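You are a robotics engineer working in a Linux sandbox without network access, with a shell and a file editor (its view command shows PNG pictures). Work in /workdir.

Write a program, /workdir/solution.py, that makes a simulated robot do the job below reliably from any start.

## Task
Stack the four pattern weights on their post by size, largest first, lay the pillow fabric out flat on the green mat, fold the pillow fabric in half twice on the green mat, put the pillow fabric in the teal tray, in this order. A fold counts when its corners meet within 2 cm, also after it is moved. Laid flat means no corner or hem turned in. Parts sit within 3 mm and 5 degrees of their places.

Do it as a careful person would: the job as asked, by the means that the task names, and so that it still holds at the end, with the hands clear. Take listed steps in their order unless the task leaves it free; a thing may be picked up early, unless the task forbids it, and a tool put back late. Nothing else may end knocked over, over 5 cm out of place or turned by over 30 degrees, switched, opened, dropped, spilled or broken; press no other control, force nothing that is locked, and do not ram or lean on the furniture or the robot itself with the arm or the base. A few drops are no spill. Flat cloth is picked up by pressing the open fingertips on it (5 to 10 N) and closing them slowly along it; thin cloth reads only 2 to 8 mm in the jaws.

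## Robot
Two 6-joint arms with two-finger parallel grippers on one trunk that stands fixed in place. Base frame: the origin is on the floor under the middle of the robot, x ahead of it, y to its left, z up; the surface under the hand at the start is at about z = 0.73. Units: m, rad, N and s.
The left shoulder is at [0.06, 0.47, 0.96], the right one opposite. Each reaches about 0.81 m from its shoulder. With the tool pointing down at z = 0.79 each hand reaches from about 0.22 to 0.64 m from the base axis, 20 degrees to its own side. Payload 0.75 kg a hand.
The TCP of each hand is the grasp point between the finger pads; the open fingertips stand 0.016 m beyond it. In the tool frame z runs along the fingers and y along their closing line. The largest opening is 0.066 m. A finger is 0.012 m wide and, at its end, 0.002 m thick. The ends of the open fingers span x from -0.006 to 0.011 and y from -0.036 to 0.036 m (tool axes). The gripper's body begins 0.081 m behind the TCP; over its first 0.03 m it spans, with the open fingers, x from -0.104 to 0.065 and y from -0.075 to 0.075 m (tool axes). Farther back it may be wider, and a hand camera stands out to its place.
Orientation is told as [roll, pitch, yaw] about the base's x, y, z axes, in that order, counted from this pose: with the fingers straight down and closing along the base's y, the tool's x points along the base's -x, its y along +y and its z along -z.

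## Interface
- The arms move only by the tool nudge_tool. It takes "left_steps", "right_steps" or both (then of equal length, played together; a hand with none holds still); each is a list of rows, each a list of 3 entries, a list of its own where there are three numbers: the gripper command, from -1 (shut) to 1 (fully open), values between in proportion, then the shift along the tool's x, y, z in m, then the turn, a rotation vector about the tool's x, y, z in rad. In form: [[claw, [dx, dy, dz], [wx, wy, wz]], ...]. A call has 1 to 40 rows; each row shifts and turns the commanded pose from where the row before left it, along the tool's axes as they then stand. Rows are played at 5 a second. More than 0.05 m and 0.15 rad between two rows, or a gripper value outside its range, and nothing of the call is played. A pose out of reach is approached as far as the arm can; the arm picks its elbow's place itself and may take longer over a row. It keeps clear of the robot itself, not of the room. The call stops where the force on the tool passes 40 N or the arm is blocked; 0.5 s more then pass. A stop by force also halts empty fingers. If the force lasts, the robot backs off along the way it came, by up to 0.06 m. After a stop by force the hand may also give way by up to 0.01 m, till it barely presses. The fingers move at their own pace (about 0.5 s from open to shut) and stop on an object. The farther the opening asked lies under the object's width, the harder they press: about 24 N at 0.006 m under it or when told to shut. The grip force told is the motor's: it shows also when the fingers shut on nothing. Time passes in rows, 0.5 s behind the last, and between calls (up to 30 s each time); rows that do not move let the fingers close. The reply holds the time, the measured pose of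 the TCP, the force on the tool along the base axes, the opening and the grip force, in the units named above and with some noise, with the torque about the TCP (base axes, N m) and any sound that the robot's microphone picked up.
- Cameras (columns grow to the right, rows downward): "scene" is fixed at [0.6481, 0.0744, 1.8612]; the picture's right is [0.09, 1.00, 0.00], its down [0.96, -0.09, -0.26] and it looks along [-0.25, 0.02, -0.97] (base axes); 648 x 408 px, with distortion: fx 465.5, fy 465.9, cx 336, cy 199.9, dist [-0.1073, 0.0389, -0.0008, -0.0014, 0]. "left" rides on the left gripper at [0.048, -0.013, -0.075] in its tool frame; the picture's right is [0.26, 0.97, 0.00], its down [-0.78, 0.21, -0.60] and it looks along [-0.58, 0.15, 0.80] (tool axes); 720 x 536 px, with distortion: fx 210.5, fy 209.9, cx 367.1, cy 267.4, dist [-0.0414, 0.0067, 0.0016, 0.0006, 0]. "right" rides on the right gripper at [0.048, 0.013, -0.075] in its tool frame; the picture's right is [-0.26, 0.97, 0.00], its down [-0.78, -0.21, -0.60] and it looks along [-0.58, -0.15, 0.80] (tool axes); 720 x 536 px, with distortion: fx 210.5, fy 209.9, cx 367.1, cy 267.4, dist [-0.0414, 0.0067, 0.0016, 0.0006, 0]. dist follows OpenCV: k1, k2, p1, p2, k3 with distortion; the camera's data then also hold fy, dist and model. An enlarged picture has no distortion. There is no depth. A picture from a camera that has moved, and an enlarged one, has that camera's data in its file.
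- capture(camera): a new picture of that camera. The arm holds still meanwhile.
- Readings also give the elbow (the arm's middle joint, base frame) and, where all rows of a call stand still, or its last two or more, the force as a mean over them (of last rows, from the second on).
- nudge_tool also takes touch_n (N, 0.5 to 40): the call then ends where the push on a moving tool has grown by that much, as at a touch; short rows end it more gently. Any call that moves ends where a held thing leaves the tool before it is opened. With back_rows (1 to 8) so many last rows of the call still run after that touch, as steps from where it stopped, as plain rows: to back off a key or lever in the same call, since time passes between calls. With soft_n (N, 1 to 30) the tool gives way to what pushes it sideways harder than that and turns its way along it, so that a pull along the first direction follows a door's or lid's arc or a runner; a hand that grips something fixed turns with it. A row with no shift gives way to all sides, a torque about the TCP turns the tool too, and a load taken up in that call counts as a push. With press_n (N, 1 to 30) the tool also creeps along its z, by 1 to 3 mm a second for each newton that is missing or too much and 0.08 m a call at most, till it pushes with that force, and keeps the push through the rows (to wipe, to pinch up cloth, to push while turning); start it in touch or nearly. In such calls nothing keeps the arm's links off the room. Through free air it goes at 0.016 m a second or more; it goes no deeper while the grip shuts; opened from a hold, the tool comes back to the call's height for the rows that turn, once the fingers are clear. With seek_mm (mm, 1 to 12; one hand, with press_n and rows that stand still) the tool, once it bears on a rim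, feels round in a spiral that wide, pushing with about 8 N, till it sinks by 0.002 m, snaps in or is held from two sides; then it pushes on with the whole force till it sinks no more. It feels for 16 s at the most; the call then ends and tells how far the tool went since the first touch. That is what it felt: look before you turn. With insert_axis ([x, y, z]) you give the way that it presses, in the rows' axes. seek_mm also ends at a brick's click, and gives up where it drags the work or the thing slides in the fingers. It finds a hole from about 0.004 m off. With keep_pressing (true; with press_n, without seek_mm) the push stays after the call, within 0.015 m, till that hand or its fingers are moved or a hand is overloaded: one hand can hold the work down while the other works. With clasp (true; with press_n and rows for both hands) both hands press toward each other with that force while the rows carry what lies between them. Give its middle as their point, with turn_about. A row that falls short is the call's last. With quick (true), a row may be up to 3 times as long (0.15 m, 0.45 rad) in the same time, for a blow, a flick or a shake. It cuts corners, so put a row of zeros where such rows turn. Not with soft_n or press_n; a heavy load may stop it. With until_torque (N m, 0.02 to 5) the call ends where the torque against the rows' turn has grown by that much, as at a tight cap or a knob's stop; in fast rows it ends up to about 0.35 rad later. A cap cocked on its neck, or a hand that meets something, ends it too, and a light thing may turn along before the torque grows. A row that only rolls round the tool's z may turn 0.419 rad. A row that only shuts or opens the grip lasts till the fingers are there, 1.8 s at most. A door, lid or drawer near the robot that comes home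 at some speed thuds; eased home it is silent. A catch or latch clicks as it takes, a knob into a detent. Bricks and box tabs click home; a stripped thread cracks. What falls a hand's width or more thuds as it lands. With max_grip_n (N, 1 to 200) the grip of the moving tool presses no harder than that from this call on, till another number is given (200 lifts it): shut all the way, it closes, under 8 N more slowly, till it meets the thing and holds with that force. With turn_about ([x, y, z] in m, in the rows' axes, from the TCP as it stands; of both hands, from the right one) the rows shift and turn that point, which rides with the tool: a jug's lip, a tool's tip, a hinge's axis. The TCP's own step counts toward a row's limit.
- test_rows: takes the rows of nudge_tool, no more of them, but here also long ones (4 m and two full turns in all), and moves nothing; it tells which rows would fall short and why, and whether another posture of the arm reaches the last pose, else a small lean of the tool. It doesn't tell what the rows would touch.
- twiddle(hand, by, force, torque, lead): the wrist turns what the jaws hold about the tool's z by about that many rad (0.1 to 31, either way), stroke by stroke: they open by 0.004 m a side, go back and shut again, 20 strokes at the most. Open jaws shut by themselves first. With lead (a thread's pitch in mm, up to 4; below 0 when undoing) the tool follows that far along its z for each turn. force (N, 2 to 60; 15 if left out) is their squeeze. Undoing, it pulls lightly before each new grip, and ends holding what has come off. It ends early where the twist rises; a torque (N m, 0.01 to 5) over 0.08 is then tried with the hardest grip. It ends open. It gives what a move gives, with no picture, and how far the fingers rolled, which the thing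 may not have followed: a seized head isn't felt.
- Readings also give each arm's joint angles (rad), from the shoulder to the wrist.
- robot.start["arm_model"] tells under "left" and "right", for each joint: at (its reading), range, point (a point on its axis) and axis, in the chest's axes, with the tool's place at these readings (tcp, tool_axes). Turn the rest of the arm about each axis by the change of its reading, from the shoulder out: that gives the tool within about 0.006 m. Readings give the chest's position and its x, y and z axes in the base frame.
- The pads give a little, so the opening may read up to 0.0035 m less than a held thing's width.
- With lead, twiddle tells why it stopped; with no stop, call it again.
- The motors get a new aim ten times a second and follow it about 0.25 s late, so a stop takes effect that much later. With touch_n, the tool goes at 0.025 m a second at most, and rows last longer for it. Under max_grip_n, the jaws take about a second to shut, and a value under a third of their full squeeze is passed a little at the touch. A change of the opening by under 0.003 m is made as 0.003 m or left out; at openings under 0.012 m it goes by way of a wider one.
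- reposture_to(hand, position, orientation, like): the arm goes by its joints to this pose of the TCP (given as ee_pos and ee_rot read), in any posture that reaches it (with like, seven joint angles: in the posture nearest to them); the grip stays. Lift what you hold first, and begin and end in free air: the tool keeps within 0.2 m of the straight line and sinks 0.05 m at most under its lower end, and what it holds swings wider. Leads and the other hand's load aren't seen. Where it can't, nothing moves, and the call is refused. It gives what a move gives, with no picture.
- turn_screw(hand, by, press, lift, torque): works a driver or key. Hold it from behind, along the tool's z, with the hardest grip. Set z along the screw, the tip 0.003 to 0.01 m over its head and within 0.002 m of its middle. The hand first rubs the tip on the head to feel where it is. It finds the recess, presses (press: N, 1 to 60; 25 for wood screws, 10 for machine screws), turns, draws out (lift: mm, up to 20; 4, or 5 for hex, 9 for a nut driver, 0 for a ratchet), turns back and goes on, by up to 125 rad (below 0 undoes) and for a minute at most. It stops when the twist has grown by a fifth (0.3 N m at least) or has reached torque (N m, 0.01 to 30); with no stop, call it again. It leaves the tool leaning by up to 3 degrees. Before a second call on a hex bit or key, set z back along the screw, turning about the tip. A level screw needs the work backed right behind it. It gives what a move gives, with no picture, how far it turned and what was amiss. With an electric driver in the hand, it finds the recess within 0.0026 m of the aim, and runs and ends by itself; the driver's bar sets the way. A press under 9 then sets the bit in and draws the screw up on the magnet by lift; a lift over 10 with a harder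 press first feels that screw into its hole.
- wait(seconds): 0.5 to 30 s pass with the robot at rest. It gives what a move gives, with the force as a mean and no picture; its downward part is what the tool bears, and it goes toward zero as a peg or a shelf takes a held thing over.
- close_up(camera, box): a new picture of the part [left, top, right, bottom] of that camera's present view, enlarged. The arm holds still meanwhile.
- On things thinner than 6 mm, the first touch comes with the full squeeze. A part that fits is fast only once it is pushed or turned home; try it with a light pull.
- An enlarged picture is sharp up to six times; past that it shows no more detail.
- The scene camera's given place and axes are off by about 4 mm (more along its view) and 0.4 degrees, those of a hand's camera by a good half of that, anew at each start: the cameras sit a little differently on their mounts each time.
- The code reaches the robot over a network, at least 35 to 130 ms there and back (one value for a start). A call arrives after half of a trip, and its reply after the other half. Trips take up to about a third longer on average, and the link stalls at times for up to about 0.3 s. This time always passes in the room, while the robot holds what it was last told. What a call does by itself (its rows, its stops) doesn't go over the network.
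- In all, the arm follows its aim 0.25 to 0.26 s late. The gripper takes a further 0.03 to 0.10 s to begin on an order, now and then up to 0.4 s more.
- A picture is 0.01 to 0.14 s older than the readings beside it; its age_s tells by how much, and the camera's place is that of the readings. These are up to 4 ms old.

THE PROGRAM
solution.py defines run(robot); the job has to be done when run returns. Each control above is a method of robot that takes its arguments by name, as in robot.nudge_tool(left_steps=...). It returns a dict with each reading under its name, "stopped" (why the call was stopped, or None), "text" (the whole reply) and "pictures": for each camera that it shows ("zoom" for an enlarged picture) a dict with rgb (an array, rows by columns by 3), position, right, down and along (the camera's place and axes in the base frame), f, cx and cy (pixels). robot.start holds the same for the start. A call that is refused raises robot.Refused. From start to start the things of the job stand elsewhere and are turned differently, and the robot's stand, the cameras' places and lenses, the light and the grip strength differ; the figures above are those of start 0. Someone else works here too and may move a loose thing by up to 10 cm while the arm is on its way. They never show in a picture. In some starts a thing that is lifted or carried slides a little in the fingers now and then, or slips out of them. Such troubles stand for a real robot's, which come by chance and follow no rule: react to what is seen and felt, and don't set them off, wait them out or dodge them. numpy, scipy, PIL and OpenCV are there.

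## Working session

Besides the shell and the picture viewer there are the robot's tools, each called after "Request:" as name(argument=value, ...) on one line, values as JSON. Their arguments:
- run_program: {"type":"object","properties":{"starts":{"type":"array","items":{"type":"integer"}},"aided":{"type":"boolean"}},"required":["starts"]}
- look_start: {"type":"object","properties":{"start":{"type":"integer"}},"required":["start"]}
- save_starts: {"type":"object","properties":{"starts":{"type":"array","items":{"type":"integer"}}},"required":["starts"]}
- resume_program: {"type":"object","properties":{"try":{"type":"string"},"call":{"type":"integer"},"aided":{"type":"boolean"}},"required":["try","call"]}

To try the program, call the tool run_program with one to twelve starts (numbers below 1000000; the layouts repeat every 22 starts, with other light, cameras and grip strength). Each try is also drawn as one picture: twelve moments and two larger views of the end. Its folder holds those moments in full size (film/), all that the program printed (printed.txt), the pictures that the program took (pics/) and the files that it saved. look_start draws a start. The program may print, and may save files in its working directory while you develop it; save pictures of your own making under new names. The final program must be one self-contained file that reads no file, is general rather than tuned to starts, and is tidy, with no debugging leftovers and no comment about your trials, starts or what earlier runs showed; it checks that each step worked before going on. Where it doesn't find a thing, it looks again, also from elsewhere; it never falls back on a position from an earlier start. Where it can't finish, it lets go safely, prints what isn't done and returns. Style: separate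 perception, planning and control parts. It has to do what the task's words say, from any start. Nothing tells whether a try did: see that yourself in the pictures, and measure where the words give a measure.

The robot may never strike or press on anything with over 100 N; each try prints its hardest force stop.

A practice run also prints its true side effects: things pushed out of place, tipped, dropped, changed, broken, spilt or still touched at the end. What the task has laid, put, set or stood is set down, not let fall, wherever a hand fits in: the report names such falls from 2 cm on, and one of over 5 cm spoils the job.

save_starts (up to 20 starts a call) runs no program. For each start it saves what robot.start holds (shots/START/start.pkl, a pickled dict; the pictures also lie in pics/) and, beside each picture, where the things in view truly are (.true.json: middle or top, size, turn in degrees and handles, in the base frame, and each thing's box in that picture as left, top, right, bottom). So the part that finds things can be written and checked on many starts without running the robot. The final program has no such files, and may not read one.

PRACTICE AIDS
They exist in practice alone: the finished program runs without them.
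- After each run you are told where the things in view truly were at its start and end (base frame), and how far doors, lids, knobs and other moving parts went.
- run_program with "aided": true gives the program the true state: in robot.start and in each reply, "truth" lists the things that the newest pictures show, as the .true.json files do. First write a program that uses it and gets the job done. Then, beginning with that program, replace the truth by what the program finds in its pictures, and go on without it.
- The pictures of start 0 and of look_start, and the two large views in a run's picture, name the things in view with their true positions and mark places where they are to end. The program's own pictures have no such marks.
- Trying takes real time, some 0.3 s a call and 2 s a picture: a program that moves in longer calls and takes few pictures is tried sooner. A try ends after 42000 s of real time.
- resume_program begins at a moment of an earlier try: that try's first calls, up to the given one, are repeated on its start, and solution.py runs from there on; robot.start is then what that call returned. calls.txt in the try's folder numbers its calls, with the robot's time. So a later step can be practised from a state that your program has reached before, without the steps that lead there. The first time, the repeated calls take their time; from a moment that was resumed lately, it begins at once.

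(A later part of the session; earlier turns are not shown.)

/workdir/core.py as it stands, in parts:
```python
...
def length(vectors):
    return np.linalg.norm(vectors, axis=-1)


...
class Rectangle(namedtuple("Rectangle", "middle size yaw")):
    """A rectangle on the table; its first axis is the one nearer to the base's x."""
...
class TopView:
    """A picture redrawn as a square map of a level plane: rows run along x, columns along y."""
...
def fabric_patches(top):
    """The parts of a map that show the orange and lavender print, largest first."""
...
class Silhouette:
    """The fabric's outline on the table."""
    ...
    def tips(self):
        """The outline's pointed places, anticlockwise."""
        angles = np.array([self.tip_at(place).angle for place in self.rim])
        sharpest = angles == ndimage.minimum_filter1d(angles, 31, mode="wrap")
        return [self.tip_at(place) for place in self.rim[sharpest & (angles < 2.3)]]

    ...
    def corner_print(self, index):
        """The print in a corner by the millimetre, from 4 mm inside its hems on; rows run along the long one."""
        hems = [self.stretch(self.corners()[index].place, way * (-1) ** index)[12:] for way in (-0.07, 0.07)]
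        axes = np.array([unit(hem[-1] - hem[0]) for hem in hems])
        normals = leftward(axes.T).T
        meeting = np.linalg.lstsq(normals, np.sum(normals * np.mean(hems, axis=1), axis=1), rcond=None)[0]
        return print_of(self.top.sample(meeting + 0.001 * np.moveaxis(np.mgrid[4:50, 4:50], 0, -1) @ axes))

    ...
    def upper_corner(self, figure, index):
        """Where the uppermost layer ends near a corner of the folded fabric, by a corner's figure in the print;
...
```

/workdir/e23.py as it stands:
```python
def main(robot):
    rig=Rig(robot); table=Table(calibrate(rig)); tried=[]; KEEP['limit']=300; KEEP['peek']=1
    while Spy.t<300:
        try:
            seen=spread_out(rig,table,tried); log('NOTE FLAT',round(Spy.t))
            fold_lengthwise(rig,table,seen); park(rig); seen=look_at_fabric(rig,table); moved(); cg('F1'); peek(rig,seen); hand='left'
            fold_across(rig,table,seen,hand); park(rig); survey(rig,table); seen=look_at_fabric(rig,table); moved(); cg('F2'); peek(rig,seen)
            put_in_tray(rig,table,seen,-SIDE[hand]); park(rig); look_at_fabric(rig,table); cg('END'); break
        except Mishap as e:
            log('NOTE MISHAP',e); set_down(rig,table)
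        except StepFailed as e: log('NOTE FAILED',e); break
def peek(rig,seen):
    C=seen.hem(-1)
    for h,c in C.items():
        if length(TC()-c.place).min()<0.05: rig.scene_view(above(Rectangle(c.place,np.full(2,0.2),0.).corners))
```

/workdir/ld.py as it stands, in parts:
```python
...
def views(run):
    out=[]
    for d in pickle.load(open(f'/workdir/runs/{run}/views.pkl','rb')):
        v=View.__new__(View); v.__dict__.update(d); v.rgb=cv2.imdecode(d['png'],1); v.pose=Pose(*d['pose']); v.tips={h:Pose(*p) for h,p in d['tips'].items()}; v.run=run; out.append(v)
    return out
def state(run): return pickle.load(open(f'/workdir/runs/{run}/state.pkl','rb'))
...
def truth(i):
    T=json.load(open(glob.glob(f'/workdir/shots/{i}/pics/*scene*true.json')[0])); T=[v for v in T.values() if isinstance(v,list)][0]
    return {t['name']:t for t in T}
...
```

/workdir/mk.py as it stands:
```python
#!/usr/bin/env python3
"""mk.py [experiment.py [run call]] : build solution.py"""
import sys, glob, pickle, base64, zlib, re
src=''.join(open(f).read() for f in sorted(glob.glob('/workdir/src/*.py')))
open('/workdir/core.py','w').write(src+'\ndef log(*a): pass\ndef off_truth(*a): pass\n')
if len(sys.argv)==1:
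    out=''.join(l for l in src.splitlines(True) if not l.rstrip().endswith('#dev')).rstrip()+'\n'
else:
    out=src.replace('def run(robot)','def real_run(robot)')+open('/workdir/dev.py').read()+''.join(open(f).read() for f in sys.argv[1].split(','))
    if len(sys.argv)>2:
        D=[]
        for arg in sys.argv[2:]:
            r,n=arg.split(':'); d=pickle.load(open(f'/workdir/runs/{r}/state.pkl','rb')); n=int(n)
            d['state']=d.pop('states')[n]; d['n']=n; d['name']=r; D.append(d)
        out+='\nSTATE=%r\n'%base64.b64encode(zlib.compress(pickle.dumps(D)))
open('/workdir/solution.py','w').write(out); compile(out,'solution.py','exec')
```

```bash
cd /workdir && cat src/30_arm.py src/35_reach.py src/50_rig.py src/60_calib.py
```

```text
# ======================================================================== planning

class ArmModel:
    """One arm's kinematics, both as its motors read and as it truly stands."""

    JOINTS = [0, 1, 3, 4, 5, 6]
    LEAST_ELBOW_BEND = 0.45
    # Expected size of each error: joint zeros, sag per lever, base shift and turn, camera shift and turn.
    ERROR_SIZES = np.repeat([0.015, 0.05, 0.02, 0.01, 0.015, 0.002, 0.003], [3, 3, 6, 3, 3, 3, 3])

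    def __init__(self, told, chest):
        self.zero = np.array(told["at"])[self.JOINTS]
        self.limits = np.array(told["range"])[self.JOINTS].T + [[0.025], [-0.025]]
        self.limits[0, 2] = self.LEAST_ELBOW_BEND
        self.pivots = chest.point + np.array(told["point"])[self.JOINTS] @ chest.axes.T
        self.spindles = unit(np.array(told["axis"])[self.JOINTS] @ chest.axes.T)
        self.tool = Pose(chest.point + chest.axes @ told["tcp"],
                         turn(turn_vector(chest.axes @ np.array(told["tool_axes"]).T)))
        self.shoulder = self.pivots[1]
        self.hand_length = length(self.tool.point - self.pivots[4]) + FINGERTIP[2]
        self.errors = np.zeros(len(self.ERROR_SIZES))
        self.mount = None
        self.sightings = []

    def chain(self, angles):
        """The TCP as the motors read it, with each joint's pivot and axis."""
        axes, shift, pivots, spindles = np.eye(3), np.zeros(3), [], []
        for pivot, spindle, angle in zip(self.pivots, self.spindles, angles - self.zero):
            pivots.append(axes @ pivot + shift)
            spindles.append(axes @ spindle)
            axes = axes @ turn(spindle * angle)
            shift = pivots[-1] - axes @ pivot
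        return Pose(axes @ self.tool.point + shift, axes @ self.tool.axes), np.array(pivots), np.array(spindles)

    def read_pose(self, angles):
        return self.chain(angles)[0]

    def tip_pose(self, angles, errors=None):
        """The true pose of the point between the fingertips."""
        errors = self.errors if errors is None else errors
        tool, pivots, spindles = self.chain(angles)
        arms = (tool.point + pivots[4]) / 2 - pivots
        levers = spindles[:, 1] * arms[:, 0] - spindles[:, 0] * arms[:, 1]
        tool = self.read_pose(angles + errors[:6] + errors[6:12] * levers)
        base = turn(errors[15:18])
        tip = tool.point + tool.axes @ FINGERTIP
        return Pose(self.shoulder + errors[12:15] + base @ (tip - self.shoulder), base @ tool.axes)

    def camera_pose(self, angles, errors=None):
        errors = self.errors if errors is None else errors
        tip = self.tip_pose(angles, errors)
        return Pose(tip.point + tip.axes @ (self.mount.point + errors[18:21]),
                    tip.axes @ turn(errors[21:]) @ self.mount.axes)

    def calibrate(self, angles, camera):
        """Add one true pose of the hand's camera, and fit the errors to all poses so far."""
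        self.sightings.append((angles, camera))

        def misfit(scaled):
            parts = [scaled]
            for posture, seen in self.sightings:
                model = self.camera_pose(posture, scaled * self.ERROR_SIZES)
                miss = np.r_[(model.point - seen.point) / 3e-4, turn_vector(model.axes @ seen.axes.T) / 1e-3]
                parts.append(miss / (1 + miss @ miss / 25) ** 0.25)
            return np.concatenate(parts)

        fit = least_squares(misfit, self.errors / self.ERROR_SIZES, method="lm", ftol=1e-4)
        self.errors = fit.x * self.ERROR_SIZES

    def solve(self, goal, seed, forward=None, ease=0.004):
        """Joint angles near the seed that bring the fingertips to a pose, and how far they miss it.

        The ease trades a little of the hand's lean for a quiet forearm where the wrist is straight."""
        forward = forward or self.tip_pose
        angles = np.array(seed, float)
        weights = np.repeat([1.0, 0.1], 3)
        roll = ease * np.eye(6)[3]
        for _ in range(40):
            pose = forward(angles)
            miss = weights * np.r_[goal.point - pose.point, turn_vector(goal.axes @ pose.axes.T)]
            _, pivots, spindles = self.chain(angles)
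            slopes = np.vstack([weights[:, None] * np.c_[np.cross(spindles, pose.point - pivots), spindles].T, roll])
            for _ in range(2):
                step = np.linalg.solve(slopes.T @ slopes + 1e-5 * np.eye(6), slopes.T @ np.r_[miss, -roll @ angles])
                slopes[:, np.where(step > 0, angles >= self.limits[1], angles <= self.limits[0])] = 0
            moved = np.clip(angles + step * min(1, 0.4 / max(np.abs(step).max(), 1e-9)), *self.limits)
            if np.abs(moved - angles).max() < 1e-4:
                break
            angles = moved
        return angles, float(length(miss))

    def overreach(self, point, axes):
        """By how much the wrist would have to go beyond its reach."""
        lowest = self.limits[1, 1] - 0.025
        stretched = [(lowest, bend) for bend in np.linspace(1.7, 0.7, 6)] + [(lowest - k / 6, 0.7) for k in range(1, 8)]
        tips = [self.tip_pose(np.array([bearing(self.outward(point)), lift, bend, 0, 0.5, 0])) for lift, bend in stretched]
        farthest = np.array([tip.point - self.hand_length * tip.axes[:, 2] for tip in tips]) - self.shoulder
        wrist = point - self.hand_length * axes[..., 2] - self.shoulder
        return length(wrist[..., :2]) - np.interp(wrist[..., 2], farthest[:, 2], length(farthest[:, :2]))

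    def within(self, place, radius):
        """A place, drawn in toward the shoulder if it lies farther out than a radius."""
        return self.shoulder[:2] + self.outward(place) * min(radius, length(place[:2] - self.shoulder[:2]))

    def outward(self, place):
        return unit(np.asarray(place)[:2] - self.shoulder[:2])


def plan_leg(arms, angles, goals, stride):
    """Rows of joint angles that lead arms straight to their goals, in step.

    The rows lie closer together where the big joints would turn too fast to keep up with each other."""
    legs = [(arm.tip_pose(start), goal) for arm, start, goal in zip(arms, angles, goals)]
    count = max(max(length(end.point - begin.point) / stride, length(turn_vector(begin.axes.T @ end.axes)) / 0.125, 1)
                for begin, end in legs)
    rows = [angles]
    for share in np.linspace(0, 1, int(count + 1.95))[1:]:
        rows.append([arm.solve(blend(*leg, share), seed)[0] for arm, leg, seed in zip(arms, legs, rows[-1])])
    clock = np.r_[0, np.cumsum(np.maximum(np.abs(np.diff(rows, axis=0))[..., :3].max((1, 2)) / 0.14, 1))]
    return interp1d(clock, rows, axis=0)(np.linspace(0, clock[-1], int(clock[-1] + 1.8))[1:])


def hand_axes(facing, lean=0.0, toward=None):
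    """Tool axes for a hand that points down, its camera looking along `facing` and its jaws across
    that; the fingers then lean by an angle toward `toward` (by default, the way that it faces)."""
    toward = facing if toward is None else toward
    return turn(-lean * np.r_[leftward(unit(toward)), 0]) @ turn(bearing(facing) * UP) @ TOOL_DOWN


def hand_shape(opening):
    """Points on the outside of a hand, from the point between its fingertips, in tool axes."""
    halves = [(0.005 + 0.38 * back, opening / 2 + 0.002 + 0.42 * back, back) for back in np.linspace(0, 0.063, 8)]
    halves += [(0.022, 0.076, 0.09), (0.022, 0.05, 0.09), (0.0, 0.076, 0.09), (0.035, 0.035, 0.19)]
    points = [(a * x, b * y, -back) for x, y, back in halves for a, b in product((-1, 1), repeat=2)]
    camera_and_mount = [(0.04, 0.089), (0.06, 0.089), (-0.075, 0.122), (-0.105, 0.11), (-0.118, 0.135)]
    return np.array(points + [(x, y, -back) for x, back in camera_and_mount for y in (-0.024, 0, 0.024)])


def clearance(obstacles, points, inside=None):
    """How far points lie from the nearest obstacle; the one given as `inside` is hollow."""
    least = np.full(points.shape[:-1], 1.0)
    for obstacle in obstacles:
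        aside = obstacle.outline.depth(points) * (1 if obstacle is inside else -1)
        least = np.minimum(least, np.maximum(aside, points[..., 2] - TABLE_Z - obstacle.height))
    return least


def hand_pose(arm, point, facing=None, obstacles=(), opening=0.0, twist=0.0, level=False, inside=None, lean=(0, 0)):
    """The pose that gets the fingertips to a point clear of obstacles, as upright and as nearly
    facing a given way as can be; also what that costs, which is over 10 if it cannot be done.

    twist: how far the hand may be turned from that way.  level: both fingertips at one height.
    lean: the way that the fingers had best point, as long as their angle from upright."""
    outward = arm.outward(point)
    wanted = bearing(outward if facing is None else facing)
    leans = np.arange(-0.6, 1.5, 0.06)
    turns, ahead, aside = (part.ravel() for part in np.meshgrid(
        np.linspace(-twist, twist, 1 + 2 * int(twist / 0.1)), leans, [0.0] if level else np.linspace(-0.48, 0.48, 9)))
    toward = heading(wanted + turns) if level else outward[None]
    toward = toward * np.where(toward @ outward < 0, -1, 1)[:, None]
    tilts = ahead[:, None] * toward[:, ::-1] * [1, -1] + aside[:, None] * toward
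    axes = (Rotation.from_rotvec(np.c_[tilts, np.zeros(len(tilts))])
            * Rotation.from_rotvec((wanted + turns)[:, None] * UP)).as_matrix() @ TOOL_DOWN
    shape = hand_shape(opening)
    body = point + shape @ axes.transpose(0, 2, 1)
    over_table = (body[..., 2] - TABLE_Z)[:, shape[:, 2] < -0.05].min(1)
    gap = np.minimum(clearance(obstacles, body, inside).min(1), over_table)
    short = arm.overreach(point, axes)
    cost = (turns ** 2 + length(tilts + leftward(lean)) ** 2 + 6000 * np.maximum(0.018 - gap, 0) ** 2
            + 10 * (gap < 0) + (short > 0) * (20 + 1000 * short))
    best = np.argmin(cost)
    return Pose(np.asarray(point, float), axes[best]), cost[best]


def reaching(arm, point, facing=None):
    """An easy pose in free air."""
    return hand_pose(arm, point, facing)[0]


def side_pose(arm, point, back=0.0, aside=0.0, lean=1.4):
    """A nearly level hand in line with its arm, some way back from a point and swung aside about the shoulder."""
    outward = heading(bearing(arm.outward(point)) + aside)
    place = arm.shoulder[:2] + (length(point[:2] - arm.shoulder[:2]) - back) * outward
    return Pose(np.r_[place, point[2]], hand_axes(outward, lean))


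def facing_of(pose):
    """The way that a hand would face if it were stood upright."""
    return unit(leftward(-pose.axes[:2, 1]) - pose.axes[:2, 0])


def shifted(pose, shift):
    return Pose(pose.point + np.r_[shift, 0], pose.axes)


def raised(pose, height):
    return Pose(pose.point + height * UP, pose.axes)


# ========================================================================= control

class Rig:
    """The robot, moved by true fingertip poses and seen through calibrated cameras."""

    ROWS_A_SECOND = 5
    ROWS_A_CALL = 40
    # Friction leaves each joint about this far behind its command (rad), and weight this far beyond.
    LAG = np.array([0.003, 0.010, 0.008, 0.002, 0.003, 0.004])
    DROOP = np.array([0.0, 0.010, 0.008, 0.0, 0.0, 0.0])

    def __init__(self, robot):
        self.robot = robot
        self.reading = start = robot.start
        chest = Pose(np.array(start["chest position"]), np.array(start["chest axes"]).T)
        self.arms = {hand: ArmModel(start["arm_model"][hand], chest) for hand in HANDS}
        self.cameras = {name: View(start["pictures"][name]) for name in ("scene", *HANDS)}
        self.scene = self.cameras["scene"]
        self.command = {hand: self.read_pose(hand) for hand in HANDS}
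        self.aim = {hand: self.angles(hand) for hand in HANDS}
        self.lead = {hand: np.zeros(6) for hand in HANDS}
        self.jaws = {hand: FULL_OPENING for hand in HANDS}
        self.adrift = set(HANDS)
        for hand, arm in self.arms.items():
            tool, camera = self.read_pose(hand), self.cameras[hand].pose
            arm.mount = Pose((camera.point - tool.point) @ tool.axes - FINGERTIP, tool.axes.T @ camera.axes)

    # ---- readings

    def read_pose(self, hand):
        axes = Rotation.from_euler("xyz", self.reading[hand + "_ee_rot"]).as_matrix() @ TOOL_DOWN
        return Pose(np.array(self.reading[hand + "_ee_pos"]), axes)

    def angles(self, hand):
        """The joint angles, refined by the pose reading, which has more digits."""
        arm = self.arms[hand]
        told = np.array(self.reading[hand + "_joint angles"])[arm.JOINTS]
        refined, miss = arm.solve(self.read_pose(hand), told, arm.read_pose, ease=0.0)
        return refined if miss < 3e-4 else told

    def tip(self, hand):
        return self.arms[hand].tip_pose(self.angles(hand))

    def goal(self, hand):
        """The fingertip pose last asked for."""
        return self.arms[hand].tip_pose(self.aim[hand])

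    def miss(self, hand):
        return np.clip(self.goal(hand).point - self.tip(hand).point, -0.006, 0.006)

    def opening(self, hand):
        return self.reading[hand + "_opening"]

    def holds(self, hand):
        return self.jaws[hand] < self.opening(hand) - 0.0012

    def push(self, hand):
        """How hard the hand bears down."""
        return self.reading[hand + "_wrist_force"][2]

    # ---- cameras

    def view(self, camera, around):
        """A camera's whole picture, or an enlarged one of the part around some points."""
        if around is None:
            view = View(self.robot.capture(camera=camera)["pictures"][camera])
        else:
            box = self.cameras[camera].box_around(around)
            view = View(self.robot.close_up(camera=camera, box=box)["pictures"]["zoom"])
        view.pose = self.cameras[camera].pose
        return view

    def hand_view(self, hand, around=None):
        self.cameras[hand].pose = self.arms[hand].camera_pose(self.angles(hand))
        return self.view(hand, around)

    def scene_view(self, around=None):
        return self.view("scene", around)

    # ---- motion

    def move(self, paths, speed=0.2, jaws=None, rest=0, **options):
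        """Lead the fingertips of one or both hands through poses, in step; False if stopped on the way."""
        arms = [self.arms[hand] for hand in paths]
        rows = [np.array([self.aim[hand] for hand in paths])]
        for goals in zip(*([path] if isinstance(path, Pose) else path for path in paths.values())):
            rows.extend(plan_leg(arms, rows[-1], goals, speed / self.ROWS_A_SECOND))
        return self.follow(dict(zip(paths, np.swapaxes(rows[1:] + rows[-1:] * rest, 0, 1))), jaws, **options)

    def steer(self, hand, pose, speed=0.06):
        """Move to a pose, aiming past it by as much as the hand has missed its last goal."""
        return self.move({hand: Pose(pose.point + self.miss(hand), pose.axes)}, speed)

    def set_jaws(self, jaws, rows=1, rest=0, **options):
        """Open or shut the jaws, evenly over some rows, with the arms still."""
        return self.play({hand: [self.command[hand]] * (rows + rest) for hand in jaws}, jaws, rows, **options)

    def follow(self, tracks, jaws=None, **options):
        """Play joint tracks, commanding each joint ahead of its aim by what friction holds it back."""
        for hand in sorted(self.adrift.intersection(tracks)):
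            if self.goal(hand).point[2] > TABLE_Z + 0.025:
                self.anchor(hand, self.aim[hand])
        commands = {hand: [] for hand in tracks}
        for hand, track in tracks.items():
            for angles in track:
                self.lead[hand] = np.clip(self.lead[hand] + 3 * (angles - self.aim[hand]), -self.LAG, self.LAG)
                self.aim[hand] = angles
                commands[hand].append(self.arms[hand].read_pose(angles + self.lead[hand] - self.DROOP))
        return self.play(commands, jaws or {}, **options)

    def swing(self, hand, pose):
        """Go to a pose in free air by the joints: rows cannot lead the wrist through its straight posture."""
        if not self.anchor(hand, self.arms[hand].solve(pose, self.aim[hand] * [1, 1, 1, 0, 1, 0])[0]):
            raise Mishap("an arm cannot take its posture")

    def anchor(self, hand, angles):
        """Set an arm's command outright. Rows are relative to it, and it is unknown at first and after a stop."""
        pose = self.arms[hand].read_pose(angles - self.DROOP)
        orientation = Rotation.from_matrix(pose.axes @ TOOL_DOWN).as_euler("xyz")
        try:
            self.reading = self.robot.reposture_to(hand=hand, position=pose.point.tolist(),
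                                                   orientation=orientation.tolist(),
                                                   like=np.insert(angles, 2, 0.0).tolist())
        except self.robot.Refused:
            log('NOTE REFUSED', traceback.format_exc()[-200:].strip().splitlines()[-1])  #dev
            return False
        self.command[hand], self.aim[hand] = pose, angles
        self.adrift.discard(hand)
        return True

    def play(self, commands, jaws, jaw_rows=None, **options):
        """Go through commanded TCP poses; False if stopped by force or by the end of the reach.

        Soft things that settle in the jaws also end a call, so the rest is then played on."""
        total = len(next(iter(commands.values())))
        widths = {hand: np.interp(np.arange(total) + 1, [0, jaw_rows or total],
                                  [self.jaws[hand], jaws.get(hand, self.jaws[hand])]) for hand in commands}
        self.jaws.update(jaws)
        done = 0
        while done < total:
            rows, origins = self.rows_for(commands, widths, done)
            self.reading = self.robot.nudge_tool(**rows, **options)
            if not self.reading["stopped"] and "out of reach" not in self.reading["text"]:
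                done = origins[-1] + 1
                continue
            log('STOP', self.reading["stopped"])  #dev
            self.adrift.update(HANDS)
            settled = re.search(r"row (\d+).*left the tool", self.reading["text"])
            for hand in commands if settled else HANDS:
                self.command[hand] = self.arms[hand].read_pose(self.angles(hand) - self.DROOP)
            if not settled:
                for hand in HANDS:
                    self.aim[hand], self.lead[hand] = self.angles(hand), np.zeros(6)
                return False
            done = origins[min(int(settled[1]), len(origins)) - 1]
        return True

    def rows_for(self, commands, widths, first):
        """The rows of one call, from a given pose on, and the pose that each row leads toward."""
        rows, origins = {hand + "_steps": [] for hand in commands}, []
        for index in range(first, len(next(iter(commands.values())))):
            legs = {hand: (self.command[hand], poses[index]) for hand, poses in commands.items()}
            parts = 1 + int(max(max(length(end.point - begin.point) / 0.0495,
                                    length(turn_vector(begin.axes.T @ end.axes)) / 0.149)
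                                for begin, end in legs.values()))
            if len(origins) + parts > self.ROWS_A_CALL:
                break
            origins += [index] * parts
            for (hand, leg), part in product(legs.items(), range(1, parts + 1)):
                last, pose = self.command[hand], blend(*leg, part / parts)
                rows[hand + "_steps"].append([float(np.clip(2 * widths[hand][index] / FULL_OPENING - 1, -1, 1)),
                                              ((pose.point - last.point) @ last.axes).round(7).tolist(),
                                              turn_vector(last.axes.T @ pose.axes).round(7).tolist()])
                self.command[hand] = pose
        return rows, origins


# ============================================================================= job

def park(rig, hands=HANDS):
    """Take the hands up and to the sides, out of the scene camera's view of the table."""
    for _ in range(3):
        paths = {}
        for hand in hands:
            arm, now = rig.arms[hand], rig.goal(hand)
            facing = heading(-SIDE[hand] * 1.2)
            end = Pose(above(arm.shoulder[:2] + 0.27 * facing, 0.27), hand_axes(facing))
            halfway = blend(now, end, 0.3)
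            paths[hand] = [Pose(np.r_[halfway.point[:2], max(halfway.point[2], TABLE_Z + 0.18)], halfway.axes), end]
        if rig.move(paths, speed=0.23):
            return
    raise StepFailed("an arm is held up")


def calibrate(rig):
    """Find the mat, and correct the scene camera and both arms against its grid."""
    park(rig)
    where(rig)  #dev
    mat = find_mat(rig.scene_view())
    if mat is None:
        raise StepFailed("the green mat is not to be seen")
    for _ in range(3):
        view = rig.scene_view(above(mat.grown(0.02).corners))
        pose = camera_pose_on_mat(view, mat)
        if pose is not None:
            pose = match_mat_outline(view, mat, pose)
            log('scene', mat, pose.point - rig.scene.pose.point, np.degrees(turn_vector(pose.axes @ rig.scene.pose.axes.T)))  #dev
            rig.scene.pose = pose
            break
    # Forward and sideways place, height, the hand's turn away from the arm's line, and its lean.
    stations = [(0.42, 0.16, 0.26, 0.2, 0.2), (0.35, 0.13, 0.06, 0.7, 0.0), (0.45, 0.13, 0.05, 1.3, 0.3),
                (0.55, 0.15, 0.10, 0.6, 0.6), (0.58, 0.24, 0.13, -0.3, 0.25), (0.50, 0.34, 0.14, -1.1, 0.0),
                (0.36, 0.34, 0.13, -1.0, 0.0), (0.33, 0.20, 0.10, -0.4, 0.3), (0.44, 0.16, 0.05, -0.9, 0.5),
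                (0.36, 0.16, 0.14, 0.0, 0.1)]
    for x, y, height, twist, lean in stations:
        goals = {}
        for hand, arm in rig.arms.items():
            place = np.array([x, SIDE[hand] * y])
            outward = arm.outward(place)
            facing = heading(bearing(outward) + SIDE[hand] * twist)
            goals[hand] = Pose(above(place, height), hand_axes(facing, lean, outward))
        rig.move(goals, rest=1)
        for h in HANDS: log('lag', h, 1000 * (rig.angles(h) - rig.aim[h]), 1000 * rig.lead[h], rig.aim[h])  #dev
        for hand, arm in rig.arms.items():
            view = rig.hand_view(hand)
            pose = camera_pose_on_mat(view, mat, far_off=not arm.sightings)
            log(hand, pose and ((1000 * (pose.point - view.pose.point)).round(1), np.degrees(turn_vector(pose.axes @ view.pose.axes.T)).round(2)))  #dev
            if pose is not None:
                arm.calibrate(rig.angles(hand), pose)
    if min(len(arm.sightings) for arm in rig.arms.values()) < 4:
        raise StepFailed("the hands' cameras cannot make out the mat's grid")
    KEEP['mat'] = tuple(mat); KEEP['off'] = np.r_[mat.middle - Spy.truth['green mat']['top'][:2], 0] if Spy.truth else np.zeros(3)  #dev
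    return mat
```

```bash
cd /workdir && cat dev.py; cat tmp/uc.py; cat summ.py; cat ed.py; cat ld.py; ls runs | tail -15
```

```text
# ---------------------------------------------------------------- development hooks
import pickle, time, base64, zlib, traceback
np.set_printoptions(precision=4, suppress=True, linewidth=220)
_LOG = open('log.txt', 'w'); _VIEWS = []; _T0 = time.time()
def log(*a): print(f'[{Spy.n} {Spy.t:.0f}s {time.time()-_T0:.0f}r]', *a, file=_LOG, flush=True)
class Spy:
    n = 0; t = 0.; truth = {}; rig = None; states = {}
    def __init__(s, robot): s._r = robot; s.start = robot.start; s.Refused = robot.Refused; Spy.truth = {t['name']: t for t in robot.start.get('truth', [])}
    def __getattr__(s, name):
        def call(**kw):
            Spy.n += 1
            r = getattr(s._r, name)(**kw); Spy.t = r.get('t', Spy.t)
            Spy.truth.update({t['name']: t for t in r.get('truth', [])})
            extra = [l for l in r['text'].split('\n') if not l.startswith(('t:', 'left_', 'right_', 'chest', 'left joints', 'right joints', 'taken', 'stops so far')) and 'of its own' not in l]
            if extra: log('   >>', name, extra)
            if Spy.rig is not None:
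                d = {k: v for k, v in Spy.rig.__dict__.items() if k in ('command', 'aim', 'lead', 'jaws', 'reading', 'adrift')}
                if 't' in r: d['reading'] = r
                d['reading'] = {k: v for k, v in d['reading'].items() if k not in ('pictures', 'truth', 'text', 'arm_model')}
                d['command'] = {h: tuple(p) for h, p in d['command'].items()}
                Spy.states[Spy.n] = pickle.dumps(d)
            return r
        return call
def _spy_view(name):
    plain = getattr(Rig, name)
    def f(self, *a, **k):
        v = plain(self, *a, **k)
        _VIEWS.append(dict(n=Spy.n, kind=name, hand=a[0] if a and isinstance(a[0], str) else None, pose=tuple(v.pose), focal=v.focal, centre=v.centre, distortion=v.distortion,
                           png=cv2.imencode('.png', v.rgb)[1], tips={h: tuple(self.tip(h)) for h in HANDS}, opening={h: self.opening(h) for h in HANDS}, truth=dict(Spy.truth)))
        return v
    setattr(Rig, name, f)
_spy_view('hand_view'); _spy_view('scene_view')
_plain_init = Rig.__init__
def _init(self, robot): _plain_init(self, robot); Spy.rig = self
Rig.__init__ = _init
def where(rig, *hands):
    for h in hands or HANDS:
        t, g = rig.tip(h), rig.goal(h)
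        log('  ', h, t.point, 'err', (1000 * (t.point - g.point)).round(1), np.degrees(turn_vector(t.axes @ g.axes.T)).round(1), 'F', rig.reading[h + '_wrist_force'], 'o', rig.opening(h), 'q', rig.angles(h).round(2))
def fab():
    f = Spy.truth.get('pillow fabric')
    if f: log('   fabric', f['own_corners'], 'open', f['lies_open'], 'top', f['top_z'], {k: v for k, v in f.items() if k not in ('name', 'corners', 'own_corners', 'lies_open', 'top_z', 'centre')}); return np.array(f['own_corners'])
def off_truth(name, p):
    name = {0.058: 'large', 0.05: 'medium', 0.042: 'small', 0.034: 'tiny'}[name] + ' pattern weight' if not isinstance(name, str) else {'basket': 'remnant basket', 'weight tray': 'pattern weight tray'}.get(name, name)
    if name in Spy.truth and 'off' in KEEP: return 'off', (1000 * (p - KEEP['off'][:2] - Spy.truth[name]['centre'][:2])).round(1).tolist(), Spy.truth[name]['centre'][2]
KEEP = {}
def restore(robot):
    D = pickle.loads(zlib.decompress(base64.b64decode(STATE)))
    key = lambda r: np.r_[r['t'], r['left_ee_pos'], r['right_ee_pos']]
    d = min(D, key=lambda d: np.abs(key(pickle.loads(d['state'])['reading']) - key(robot.start)).sum()); Spy.which = D.index(d) if 0 else [x is d for x in D].index(True)
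    log('resumed', d['name'], d['n'], key(pickle.loads(d['state'])['reading']) - key(robot.start))
    real = robot.start; robot.start = d['start']
    for p in robot.start['pictures'].values(): p['rgb'] = np.zeros(p['rgb'], np.uint8)
    rig = Rig(robot); rig.__dict__.update(pickle.loads(d['state'])); rig.command = {h: Pose(*p) for h, p in rig.command.items()}
    for h in HANDS: rig.arms[h].errors = d['errors'][h]
    rig.scene.pose = Pose(*d['scene']); Spy.n = d['n']; KEEP.update(d['keep'])
    return rig, Rectangle(*KEEP['mat'])
def run(robot):
    spy = Spy(robot)
    try: main(spy)
    except BaseException: log(traceback.format_exc()); print(traceback.format_exc()[-600:])
    rig = Spy.rig; st = dict(spy.start); st['pictures'] = {c: {**p, 'rgb': p['rgb'].shape} for c, p in st['pictures'].items()}
    pickle.dump(dict(start=st, states=Spy.states, errors={h: rig.arms[h].errors for h in HANDS}, scene=tuple(rig.scene.pose), keep=KEEP), open('state.pkl', 'wb'))
    pickle.dump(_VIEWS, open('views.pkl', 'wb')); log('end')
FOCALS=[465,328,323,335,377,316,358,452,301,287,336,358,420,373,321,294,409,330,454,510,494,323]
def variant(rig, starts):
    return int(np.argmin([abs(FOCALS[s] + 0.5 - rig.scene.focal[0]) for s in starts]))
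def true_obstacles():
    out = []; off = KEEP['off'][:2]
    for name, size, h in (('teal tray', None, 0.04), ('remnant basket', None, 0.06), ('pattern weight tray', None, 0.012), ('weight post', 0.088, 0.012), ('weight post', 0.05, 0.084)):
        t = Spy.truth.get(name)
        if t: out.append(Obstacle(Rectangle.around(Rectangle(np.array(t['centre'][:2]) + off, np.array([size, size] if size else t['size'][:2]), 0 if size else np.radians(t['yaw'])).corners), h))
        else: log('no truth of', name)
    return out
def gaps():
    if not Spy.truth: return
    C = np.array(Spy.truth['pillow fabric']['own_corners']); D = 1000 * length(C[:, None] - C[None]); log('   GAPS', [int(D[a, b]) for a, b in ((0, 1), (1, 2), (2, 3), (3, 0), (0, 2), (1, 3))])

def held_corners(rig):
    if not Spy.truth: return ''
    C=np.array(Spy.truth['pillow fabric']['own_corners'])+KEEP['off']
    return ' '.join(f"{h[0]}{np.argmin(d)}:{1000*d.min():.0f}" for h in HANDS for d in [length(C-rig.tip(h).point)])
def tip_error(rig,h,tip):
    if not Spy.truth: return tip
    C=np.array(Spy.truth['pillow fabric']['own_corners'])+KEEP['off']; k=np.argmin(C[:,2]); top=rig.tip(OTHER[h]).point
    return str((1000*(top[2]-C[:,2])).round().astype(int).tolist()).replace(' ','')+('None' if tip is None else str((1000*(tip-C[k])@turn(bearing(rig.arms[h].outward(top))*UP)).round().astype(int).tolist()).replace(' ',''))
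def which_corner(tip):
    if not Spy.truth: return ''
    d=length(TC()-tip.place); return f'c{np.argmin(d)}:{1000*d.min():.0f}'
def TC(): return np.array(Spy.truth['pillow fabric']['own_corners'])[:,:2]+KEEP['off'][:2]
def cg(tag=''):
    if not Spy.truth: return
    C=np.array(Spy.truth['pillow fabric']['own_corners']); C=1000*(C-[0,0,.73]); D=length(C[:,None]-C[None])
    if D.max()>200: k=1+np.argmin(D[0,1:]); a,b=[i for i in (1,2,3) if i!=k]; out=[np.r_[(C[j]-C[i])[:2],C[j,2]].round().astype(int).tolist() for p in sorted([(0,k),(a,b)],key=lambda p:C[p[0],1]) for i,j in [sorted(p,key=lambda i:C[i,2])]]
    else: C=C[np.argsort(C[:,2])]; out=[int(D.max())]+(C-[*C[0,:2],0])[1:].round().astype(int).tolist()
    log('NOTE',tag+str(out).replace(' ',''))
def mark():
    if Spy.truth: C=np.array(Spy.truth['pillow fabric']['own_corners']); k=sorted(np.argsort(C[:,2])[:2],key=lambda i:C[i,1]); KEEP['mark']=(k,C[k,:2])
def moved():
    if Spy.truth: k,B=KEEP['mark']; log('NOTE mv'+str((1000*(np.array(Spy.truth['pillow fabric']['own_corners'])[k,:2]-B)).round().astype(int).tolist()).replace(' ',''))
def top_error(place):
    if not Spy.truth: return ''
    C=np.array(Spy.truth['pillow fabric']['own_corners'])+KEEP['off']; k=np.argmax(C[:,2]-(length(C[:,:2]-place)>0.06))
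    return str((1000*(place-C[k,:2])).round().astype(int).tolist()).replace(' ','')
import sys; sys.path.insert(0,'/workdir')
from ld import *
for s,ns in {7:(118,138,151,171),8:(108,131,145,166),13:(109,132,146,167),16:(144,165,179,199),3:(104,131),1:(188,209)}.items():
    r=f'028_start{s}'; K=state(r)['keep']; mat=Rectangle(*K['mat']); V={v.n:v for v in views(r)}
    def sil(n): t=TopView(V[n],mat.middle,0.33,0.001,0.003); return Silhouette(t,fabric_patches(t)[0])
    v=V[ns[1]]; C=np.array(v.truth['pillow fabric']['own_corners'])+K['off']; print(s,'lower rel. hands',[(1000*(C[k]-v.tips[h].point)[:2]).round() for h,k in (('right',3),('left',2))])
    F=sil(ns[0]); fig=np.mean([F.corner_print(k) for k in range(4)],0)
    for n in ns[2:]:
        S=sil(n); C=np.array(V[n].truth['pillow fabric']['own_corners'])+K['off']; print('   box',S.box.size)
        for i in range(4):
            p=S.upper_corner(fig,i)
            if p is None: print('   ',n,i,round(S.score,2)); continue
            k=np.argmax(C[:,2]-(length(C[:,:2]-p)>0.06)); print('   ',n,i,round(S.score,2),k,(1000*(p-C[k,:2])).round())
import sys,re; sys.path.insert(0,'/workdir')
from ld import runs
for r in runs(sys.argv[1]):
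    out=[]
    for l in open(f'/workdir/runs/{r}/log.txt'):
        if m:=re.search(r'PINCHED (.)\w+ (\S+)',l): out.append(f'{m[1].upper()}{1000*float(m[2]):.1f}')
        elif m:=re.search(r'^\[(\d+).* seen (\S+)',l): out.append(f'[{m[1]}:{m[2]}]')
        elif m:=re.search(r'GAPS (.*)',l): out.append(m[1].replace(' ',''))
        elif m:=re.search(r'NOTE (.*)',l): out.append('{'+m[1]+'}')
        elif m:=re.search(r'^\[(\d+).*>>.*?(left the tool|out of reach|blocked|force)',l): out.append(f'!{m[1]}{m[2]}')
        elif re.match(r'\w*(Error|Failed|Refused)',l): out.append(l.strip()[:80])
    print(r[4:],*out)
def sub(path,*pairs):
    path='/workdir/'+path; s=open(path).read()
    for a,b in zip(pairs[::2],pairs[1::2]):
        assert s.count(a)==1,(path,s.count(a),a); s=s.replace(a,b)
    open(path,'w').write(s)
def redef(path,name,new=''):
    """replace a top-level def/class (or a method, when name starts with 4 spaces)"""
    import re
    path='/workdir/'+path; s=open(path).read(); ind=name[:len(name)-len(name.lstrip())]; name=name.strip()
    m=re.search(rf'^{ind}(def|class) {name}\b.*?(?=^ {{0,{len(ind)}}}\S|\Z)',s,re.S|re.M); assert m,name
    new=new.strip('\n'); tail=m.group(0)[len(m.group(0).rstrip('\n')):]
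    open(path,'w').write(s[:m.start()]+(new+tail if new else '')+s[m.end():])
import os; os.environ['OMP_NUM_THREADS']='1'
import pickle, glob, json, sys, time
from core import *
from PIL import Image
np.set_printoptions(precision=4,suppress=True,linewidth=220)
def views(run):
    out=[]
    for d in pickle.load(open(f'/workdir/runs/{run}/views.pkl','rb')):
        v=View.__new__(View); v.__dict__.update(d); v.rgb=cv2.imdecode(d['png'],1); v.pose=Pose(*d['pose']); v.tips={h:Pose(*p) for h,p in d['tips'].items()}; v.run=run; out.append(v)
    return out
def state(run): return pickle.load(open(f'/workdir/runs/{run}/state.pkl','rb'))
def runs(pat): return sorted([os.path.basename(r) for r in glob.glob('/workdir/runs/'+pat) if os.path.exists(r+'/views.pkl')],key=lambda r:(r.split('_')[0],int(r.split('start')[1].split('_')[0])))
def start(i): return pickle.load(open(f'/workdir/shots/{i}/start.pkl','rb'))
def sheet(ims,cols,w=None,out='/workdir/tmp/a.png',labels=None):
    ims=[np.uint8(i*255) if i.dtype==bool else i for i in ims]
    ims=[np.ascontiguousarray(np.dstack([i]*3) if i.ndim==2 else i) for i in ims]
    if w: ims=[cv2.resize(i,(w,int(i.shape[0]*w/i.shape[1])),interpolation=cv2.INTER_AREA if w<i.shape[1] else cv2.INTER_CUBIC) for i in ims]
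    H=max(i.shape[0] for i in ims); W=max(i.shape[1] for i in ims); M=np.zeros((H*((len(ims)+cols-1)//cols),W*cols,3),np.uint8)
    for k,i in enumerate(ims):
        i=i.copy()
        if labels:
            for c,t in (((0,0,0),3),((255,255,0),1)): cv2.putText(i,str(labels[k]),(3,14),0,0.45,c,t,cv2.LINE_AA)
        M[H*(k//cols):H*(k//cols)+i.shape[0],W*(k%cols):W*(k%cols)+i.shape[1]]=i
    Image.fromarray(M).save(out)
def truth(i):
    T=json.load(open(glob.glob(f'/workdir/shots/{i}/pics/*scene*true.json')[0])); T=[v for v in T.values() if isinstance(v,list)][0]
    return {t['name']:t for t in T}
def rig0(i):
    class R: pass
    r=R(); r.start=start(i); return Rig(r)
027_start5
027_start7
027_start8
028_start0
028_start1
028_start10
028_start13
028_start16
028_start18
028_start2
028_start3
028_start4
028_start5
028_start7
028_start8
```

```bash
cd /workdir && cp -r src tmp/src_028b && sed -i "s/def off_truth(\*a): pass\\\\n'/def off_truth(*a): pass\\\\ndef top_error(*a): pass\\\\n'/" mk.py && ./mk.py e23.py && tail -4 core.py && cat > tmp/uc.py <<'E'
import sys; sys.path.insert(0,'/workdir')
from ld import *
import core
SC=[]
core.log=lambda *a: SC.append(a[1])
for s,ns in {7:(118,138,151,171),8:(108,131,145,166),13:(109,132,146,167),16:(144,165,179,199),3:(104,131),1:(188,209)}.items():
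    r=f'028_start{s}'; K=state(r)['keep']; mat=Rectangle(*K['mat']); V={v.n:v for v in views(r)}
    def sil(n): t=TopView(V[n],mat.middle,0.33,0.001,0.003); return Silhouette(t,fabric_patches(t)[0])
    v=V[ns[1]]; C=np.array(v.truth['pillow fabric']['own_corners'])+K['off']; print(s,'lower rel. hands',[(1000*(C[k]-v.tips[h].point)[:2]).round() for h,k in (('right',3),('left',2))])
    F=sil(ns[0]); fig=np.mean([F.corner_print(k) for k in range(4)],0)
    for n in ns[2:]:
        S=sil(n); C=np.array(V[n].truth['pillow fabric']['own_corners'])+K['off']; out=[]
        for i in range(4):
            p=S.upper_corner(fig,i)
            if p is None: out.append(f'{SC[-1]}'); continue
            k=np.argmax(C[:,2]-(length(C[:,:2]-p)>0.06)); out.append(f'{SC[-1]} c{k} {(1000*(p-C[k,:2])).round()}')
        print('   box',n,S.box.size,out)
E
python3 tmp/uc.py; cat tmp/t3.py
```

```text
def log(*a): pass
def off_truth(*a): pass
def top_error(*a): pass
7 lower rel. hands [array([-160.,  -33.]), array([-163.,   57.])]
   box 151 [0.1679 0.4462] ['0.96 c0 [ 1. -1.]', '0.46', '0.49', '0.89 c1 [-4.  2.]']
   box 171 [0.1717 0.2205] ['0.43', '0.45', '0.5', '0.62 c2 [-55. 171.]']
8 lower rel. hands [array([-160.,  -28.]), array([-160.,   59.])]
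   box 145 [0.1675 0.4437] ['0.97 c0 [-1. -2.]', '0.43', '0.49', '0.94 c1 [0. 2.]']
   box 166 [0.1691 0.2242] ['0.95 c1 [-21.   6.]', '0.4', '0.56', '0.62 c1 [-54. 200.]']
13 lower rel. hands [array([-162.,  -32.]), array([-154.,   57.])]
   box 146 [0.1641 0.4448] ['0.97 c0 [-1. -1.]', '0.46', '0.49', '0.79 c1 [-2.  1.]']
   box 167 [0.1606 0.2203] ['0.62 c2 [-4. -5.]', '0.54', '0.53', '0.54']
16 lower rel. hands [array([-150.,  -38.]), array([-164.,   59.])]
   box 179 [0.1626 0.4485] ['0.97 c0 [-0.  1.]', '0.43', '0.53', '0.74 c1 [-12.  18.]']
   box 199 [0.1637 0.2227] ['0.78 c1 [-43.  13.]', '0.4', '0.47', '0.57']
3 lower rel. hands [array([-176.,  -27.]), array([-171.,   57.])]
1 lower rel. hands [array([-192.,  -38.]), array([-174.,   46.])]
import sys; sys.path.insert(0,'/workdir')
from ld import *
# t3.py NNN cols width start:first-last ...  (zoom top views only)
ims=[];lab=[]; w=int(sys.argv[3]); reach=float(os.environ.get('R',0.3))
for a in sys.argv[4:]:
    s,rg=a.split(':'); a,b=map(int,rg.split('-')); r=f'{sys.argv[1]}_start{s}'; mat=Rectangle(*state(r)['keep']['mat'])
    for v in views(r):
        if v.kind=='scene_view' and v.focal[0]>560 and a<=v.n<=b:
            t=TopView(v,mat.middle,reach,2*reach/w); im=t.rgb.copy(); f=v.truth.get('pillow fabric')
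            if f:
                off=mat.middle-v.truth['green mat']['top'][:2]
                for k,c in enumerate(f['own_corners']):
                    c=np.array(c)+np.r_[off,0]; p=hit_level(v.pose.point,(c-v.pose.point)[None])[0]
                    q=tuple(int(x) for x in ((p-t.origin)/t.step)[::-1]); cv2.circle(im,q,3,(0,0,255),-1); cv2.putText(im,f'{k}:{1000*(c[2]-.73):.0f}',(q[0]+4,q[1]),0,0.45,(0,255,255),1,cv2.LINE_AA)
            ims.append(im[int(w*.1):int(w*.9)]); lab.append(f'{s}:{v.n}')
sheet(ims,int(sys.argv[2]),labels=lab)
```

```bash
cd /workdir && python3 tmp/t3.py 028 4 380 7:138-171 8:131-166 13:132-167 16:165-199; ls -la tmp/a.png
```

```text
-rw-r--r-- 1 agent agent 2957549 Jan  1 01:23 tmp/a.png
```

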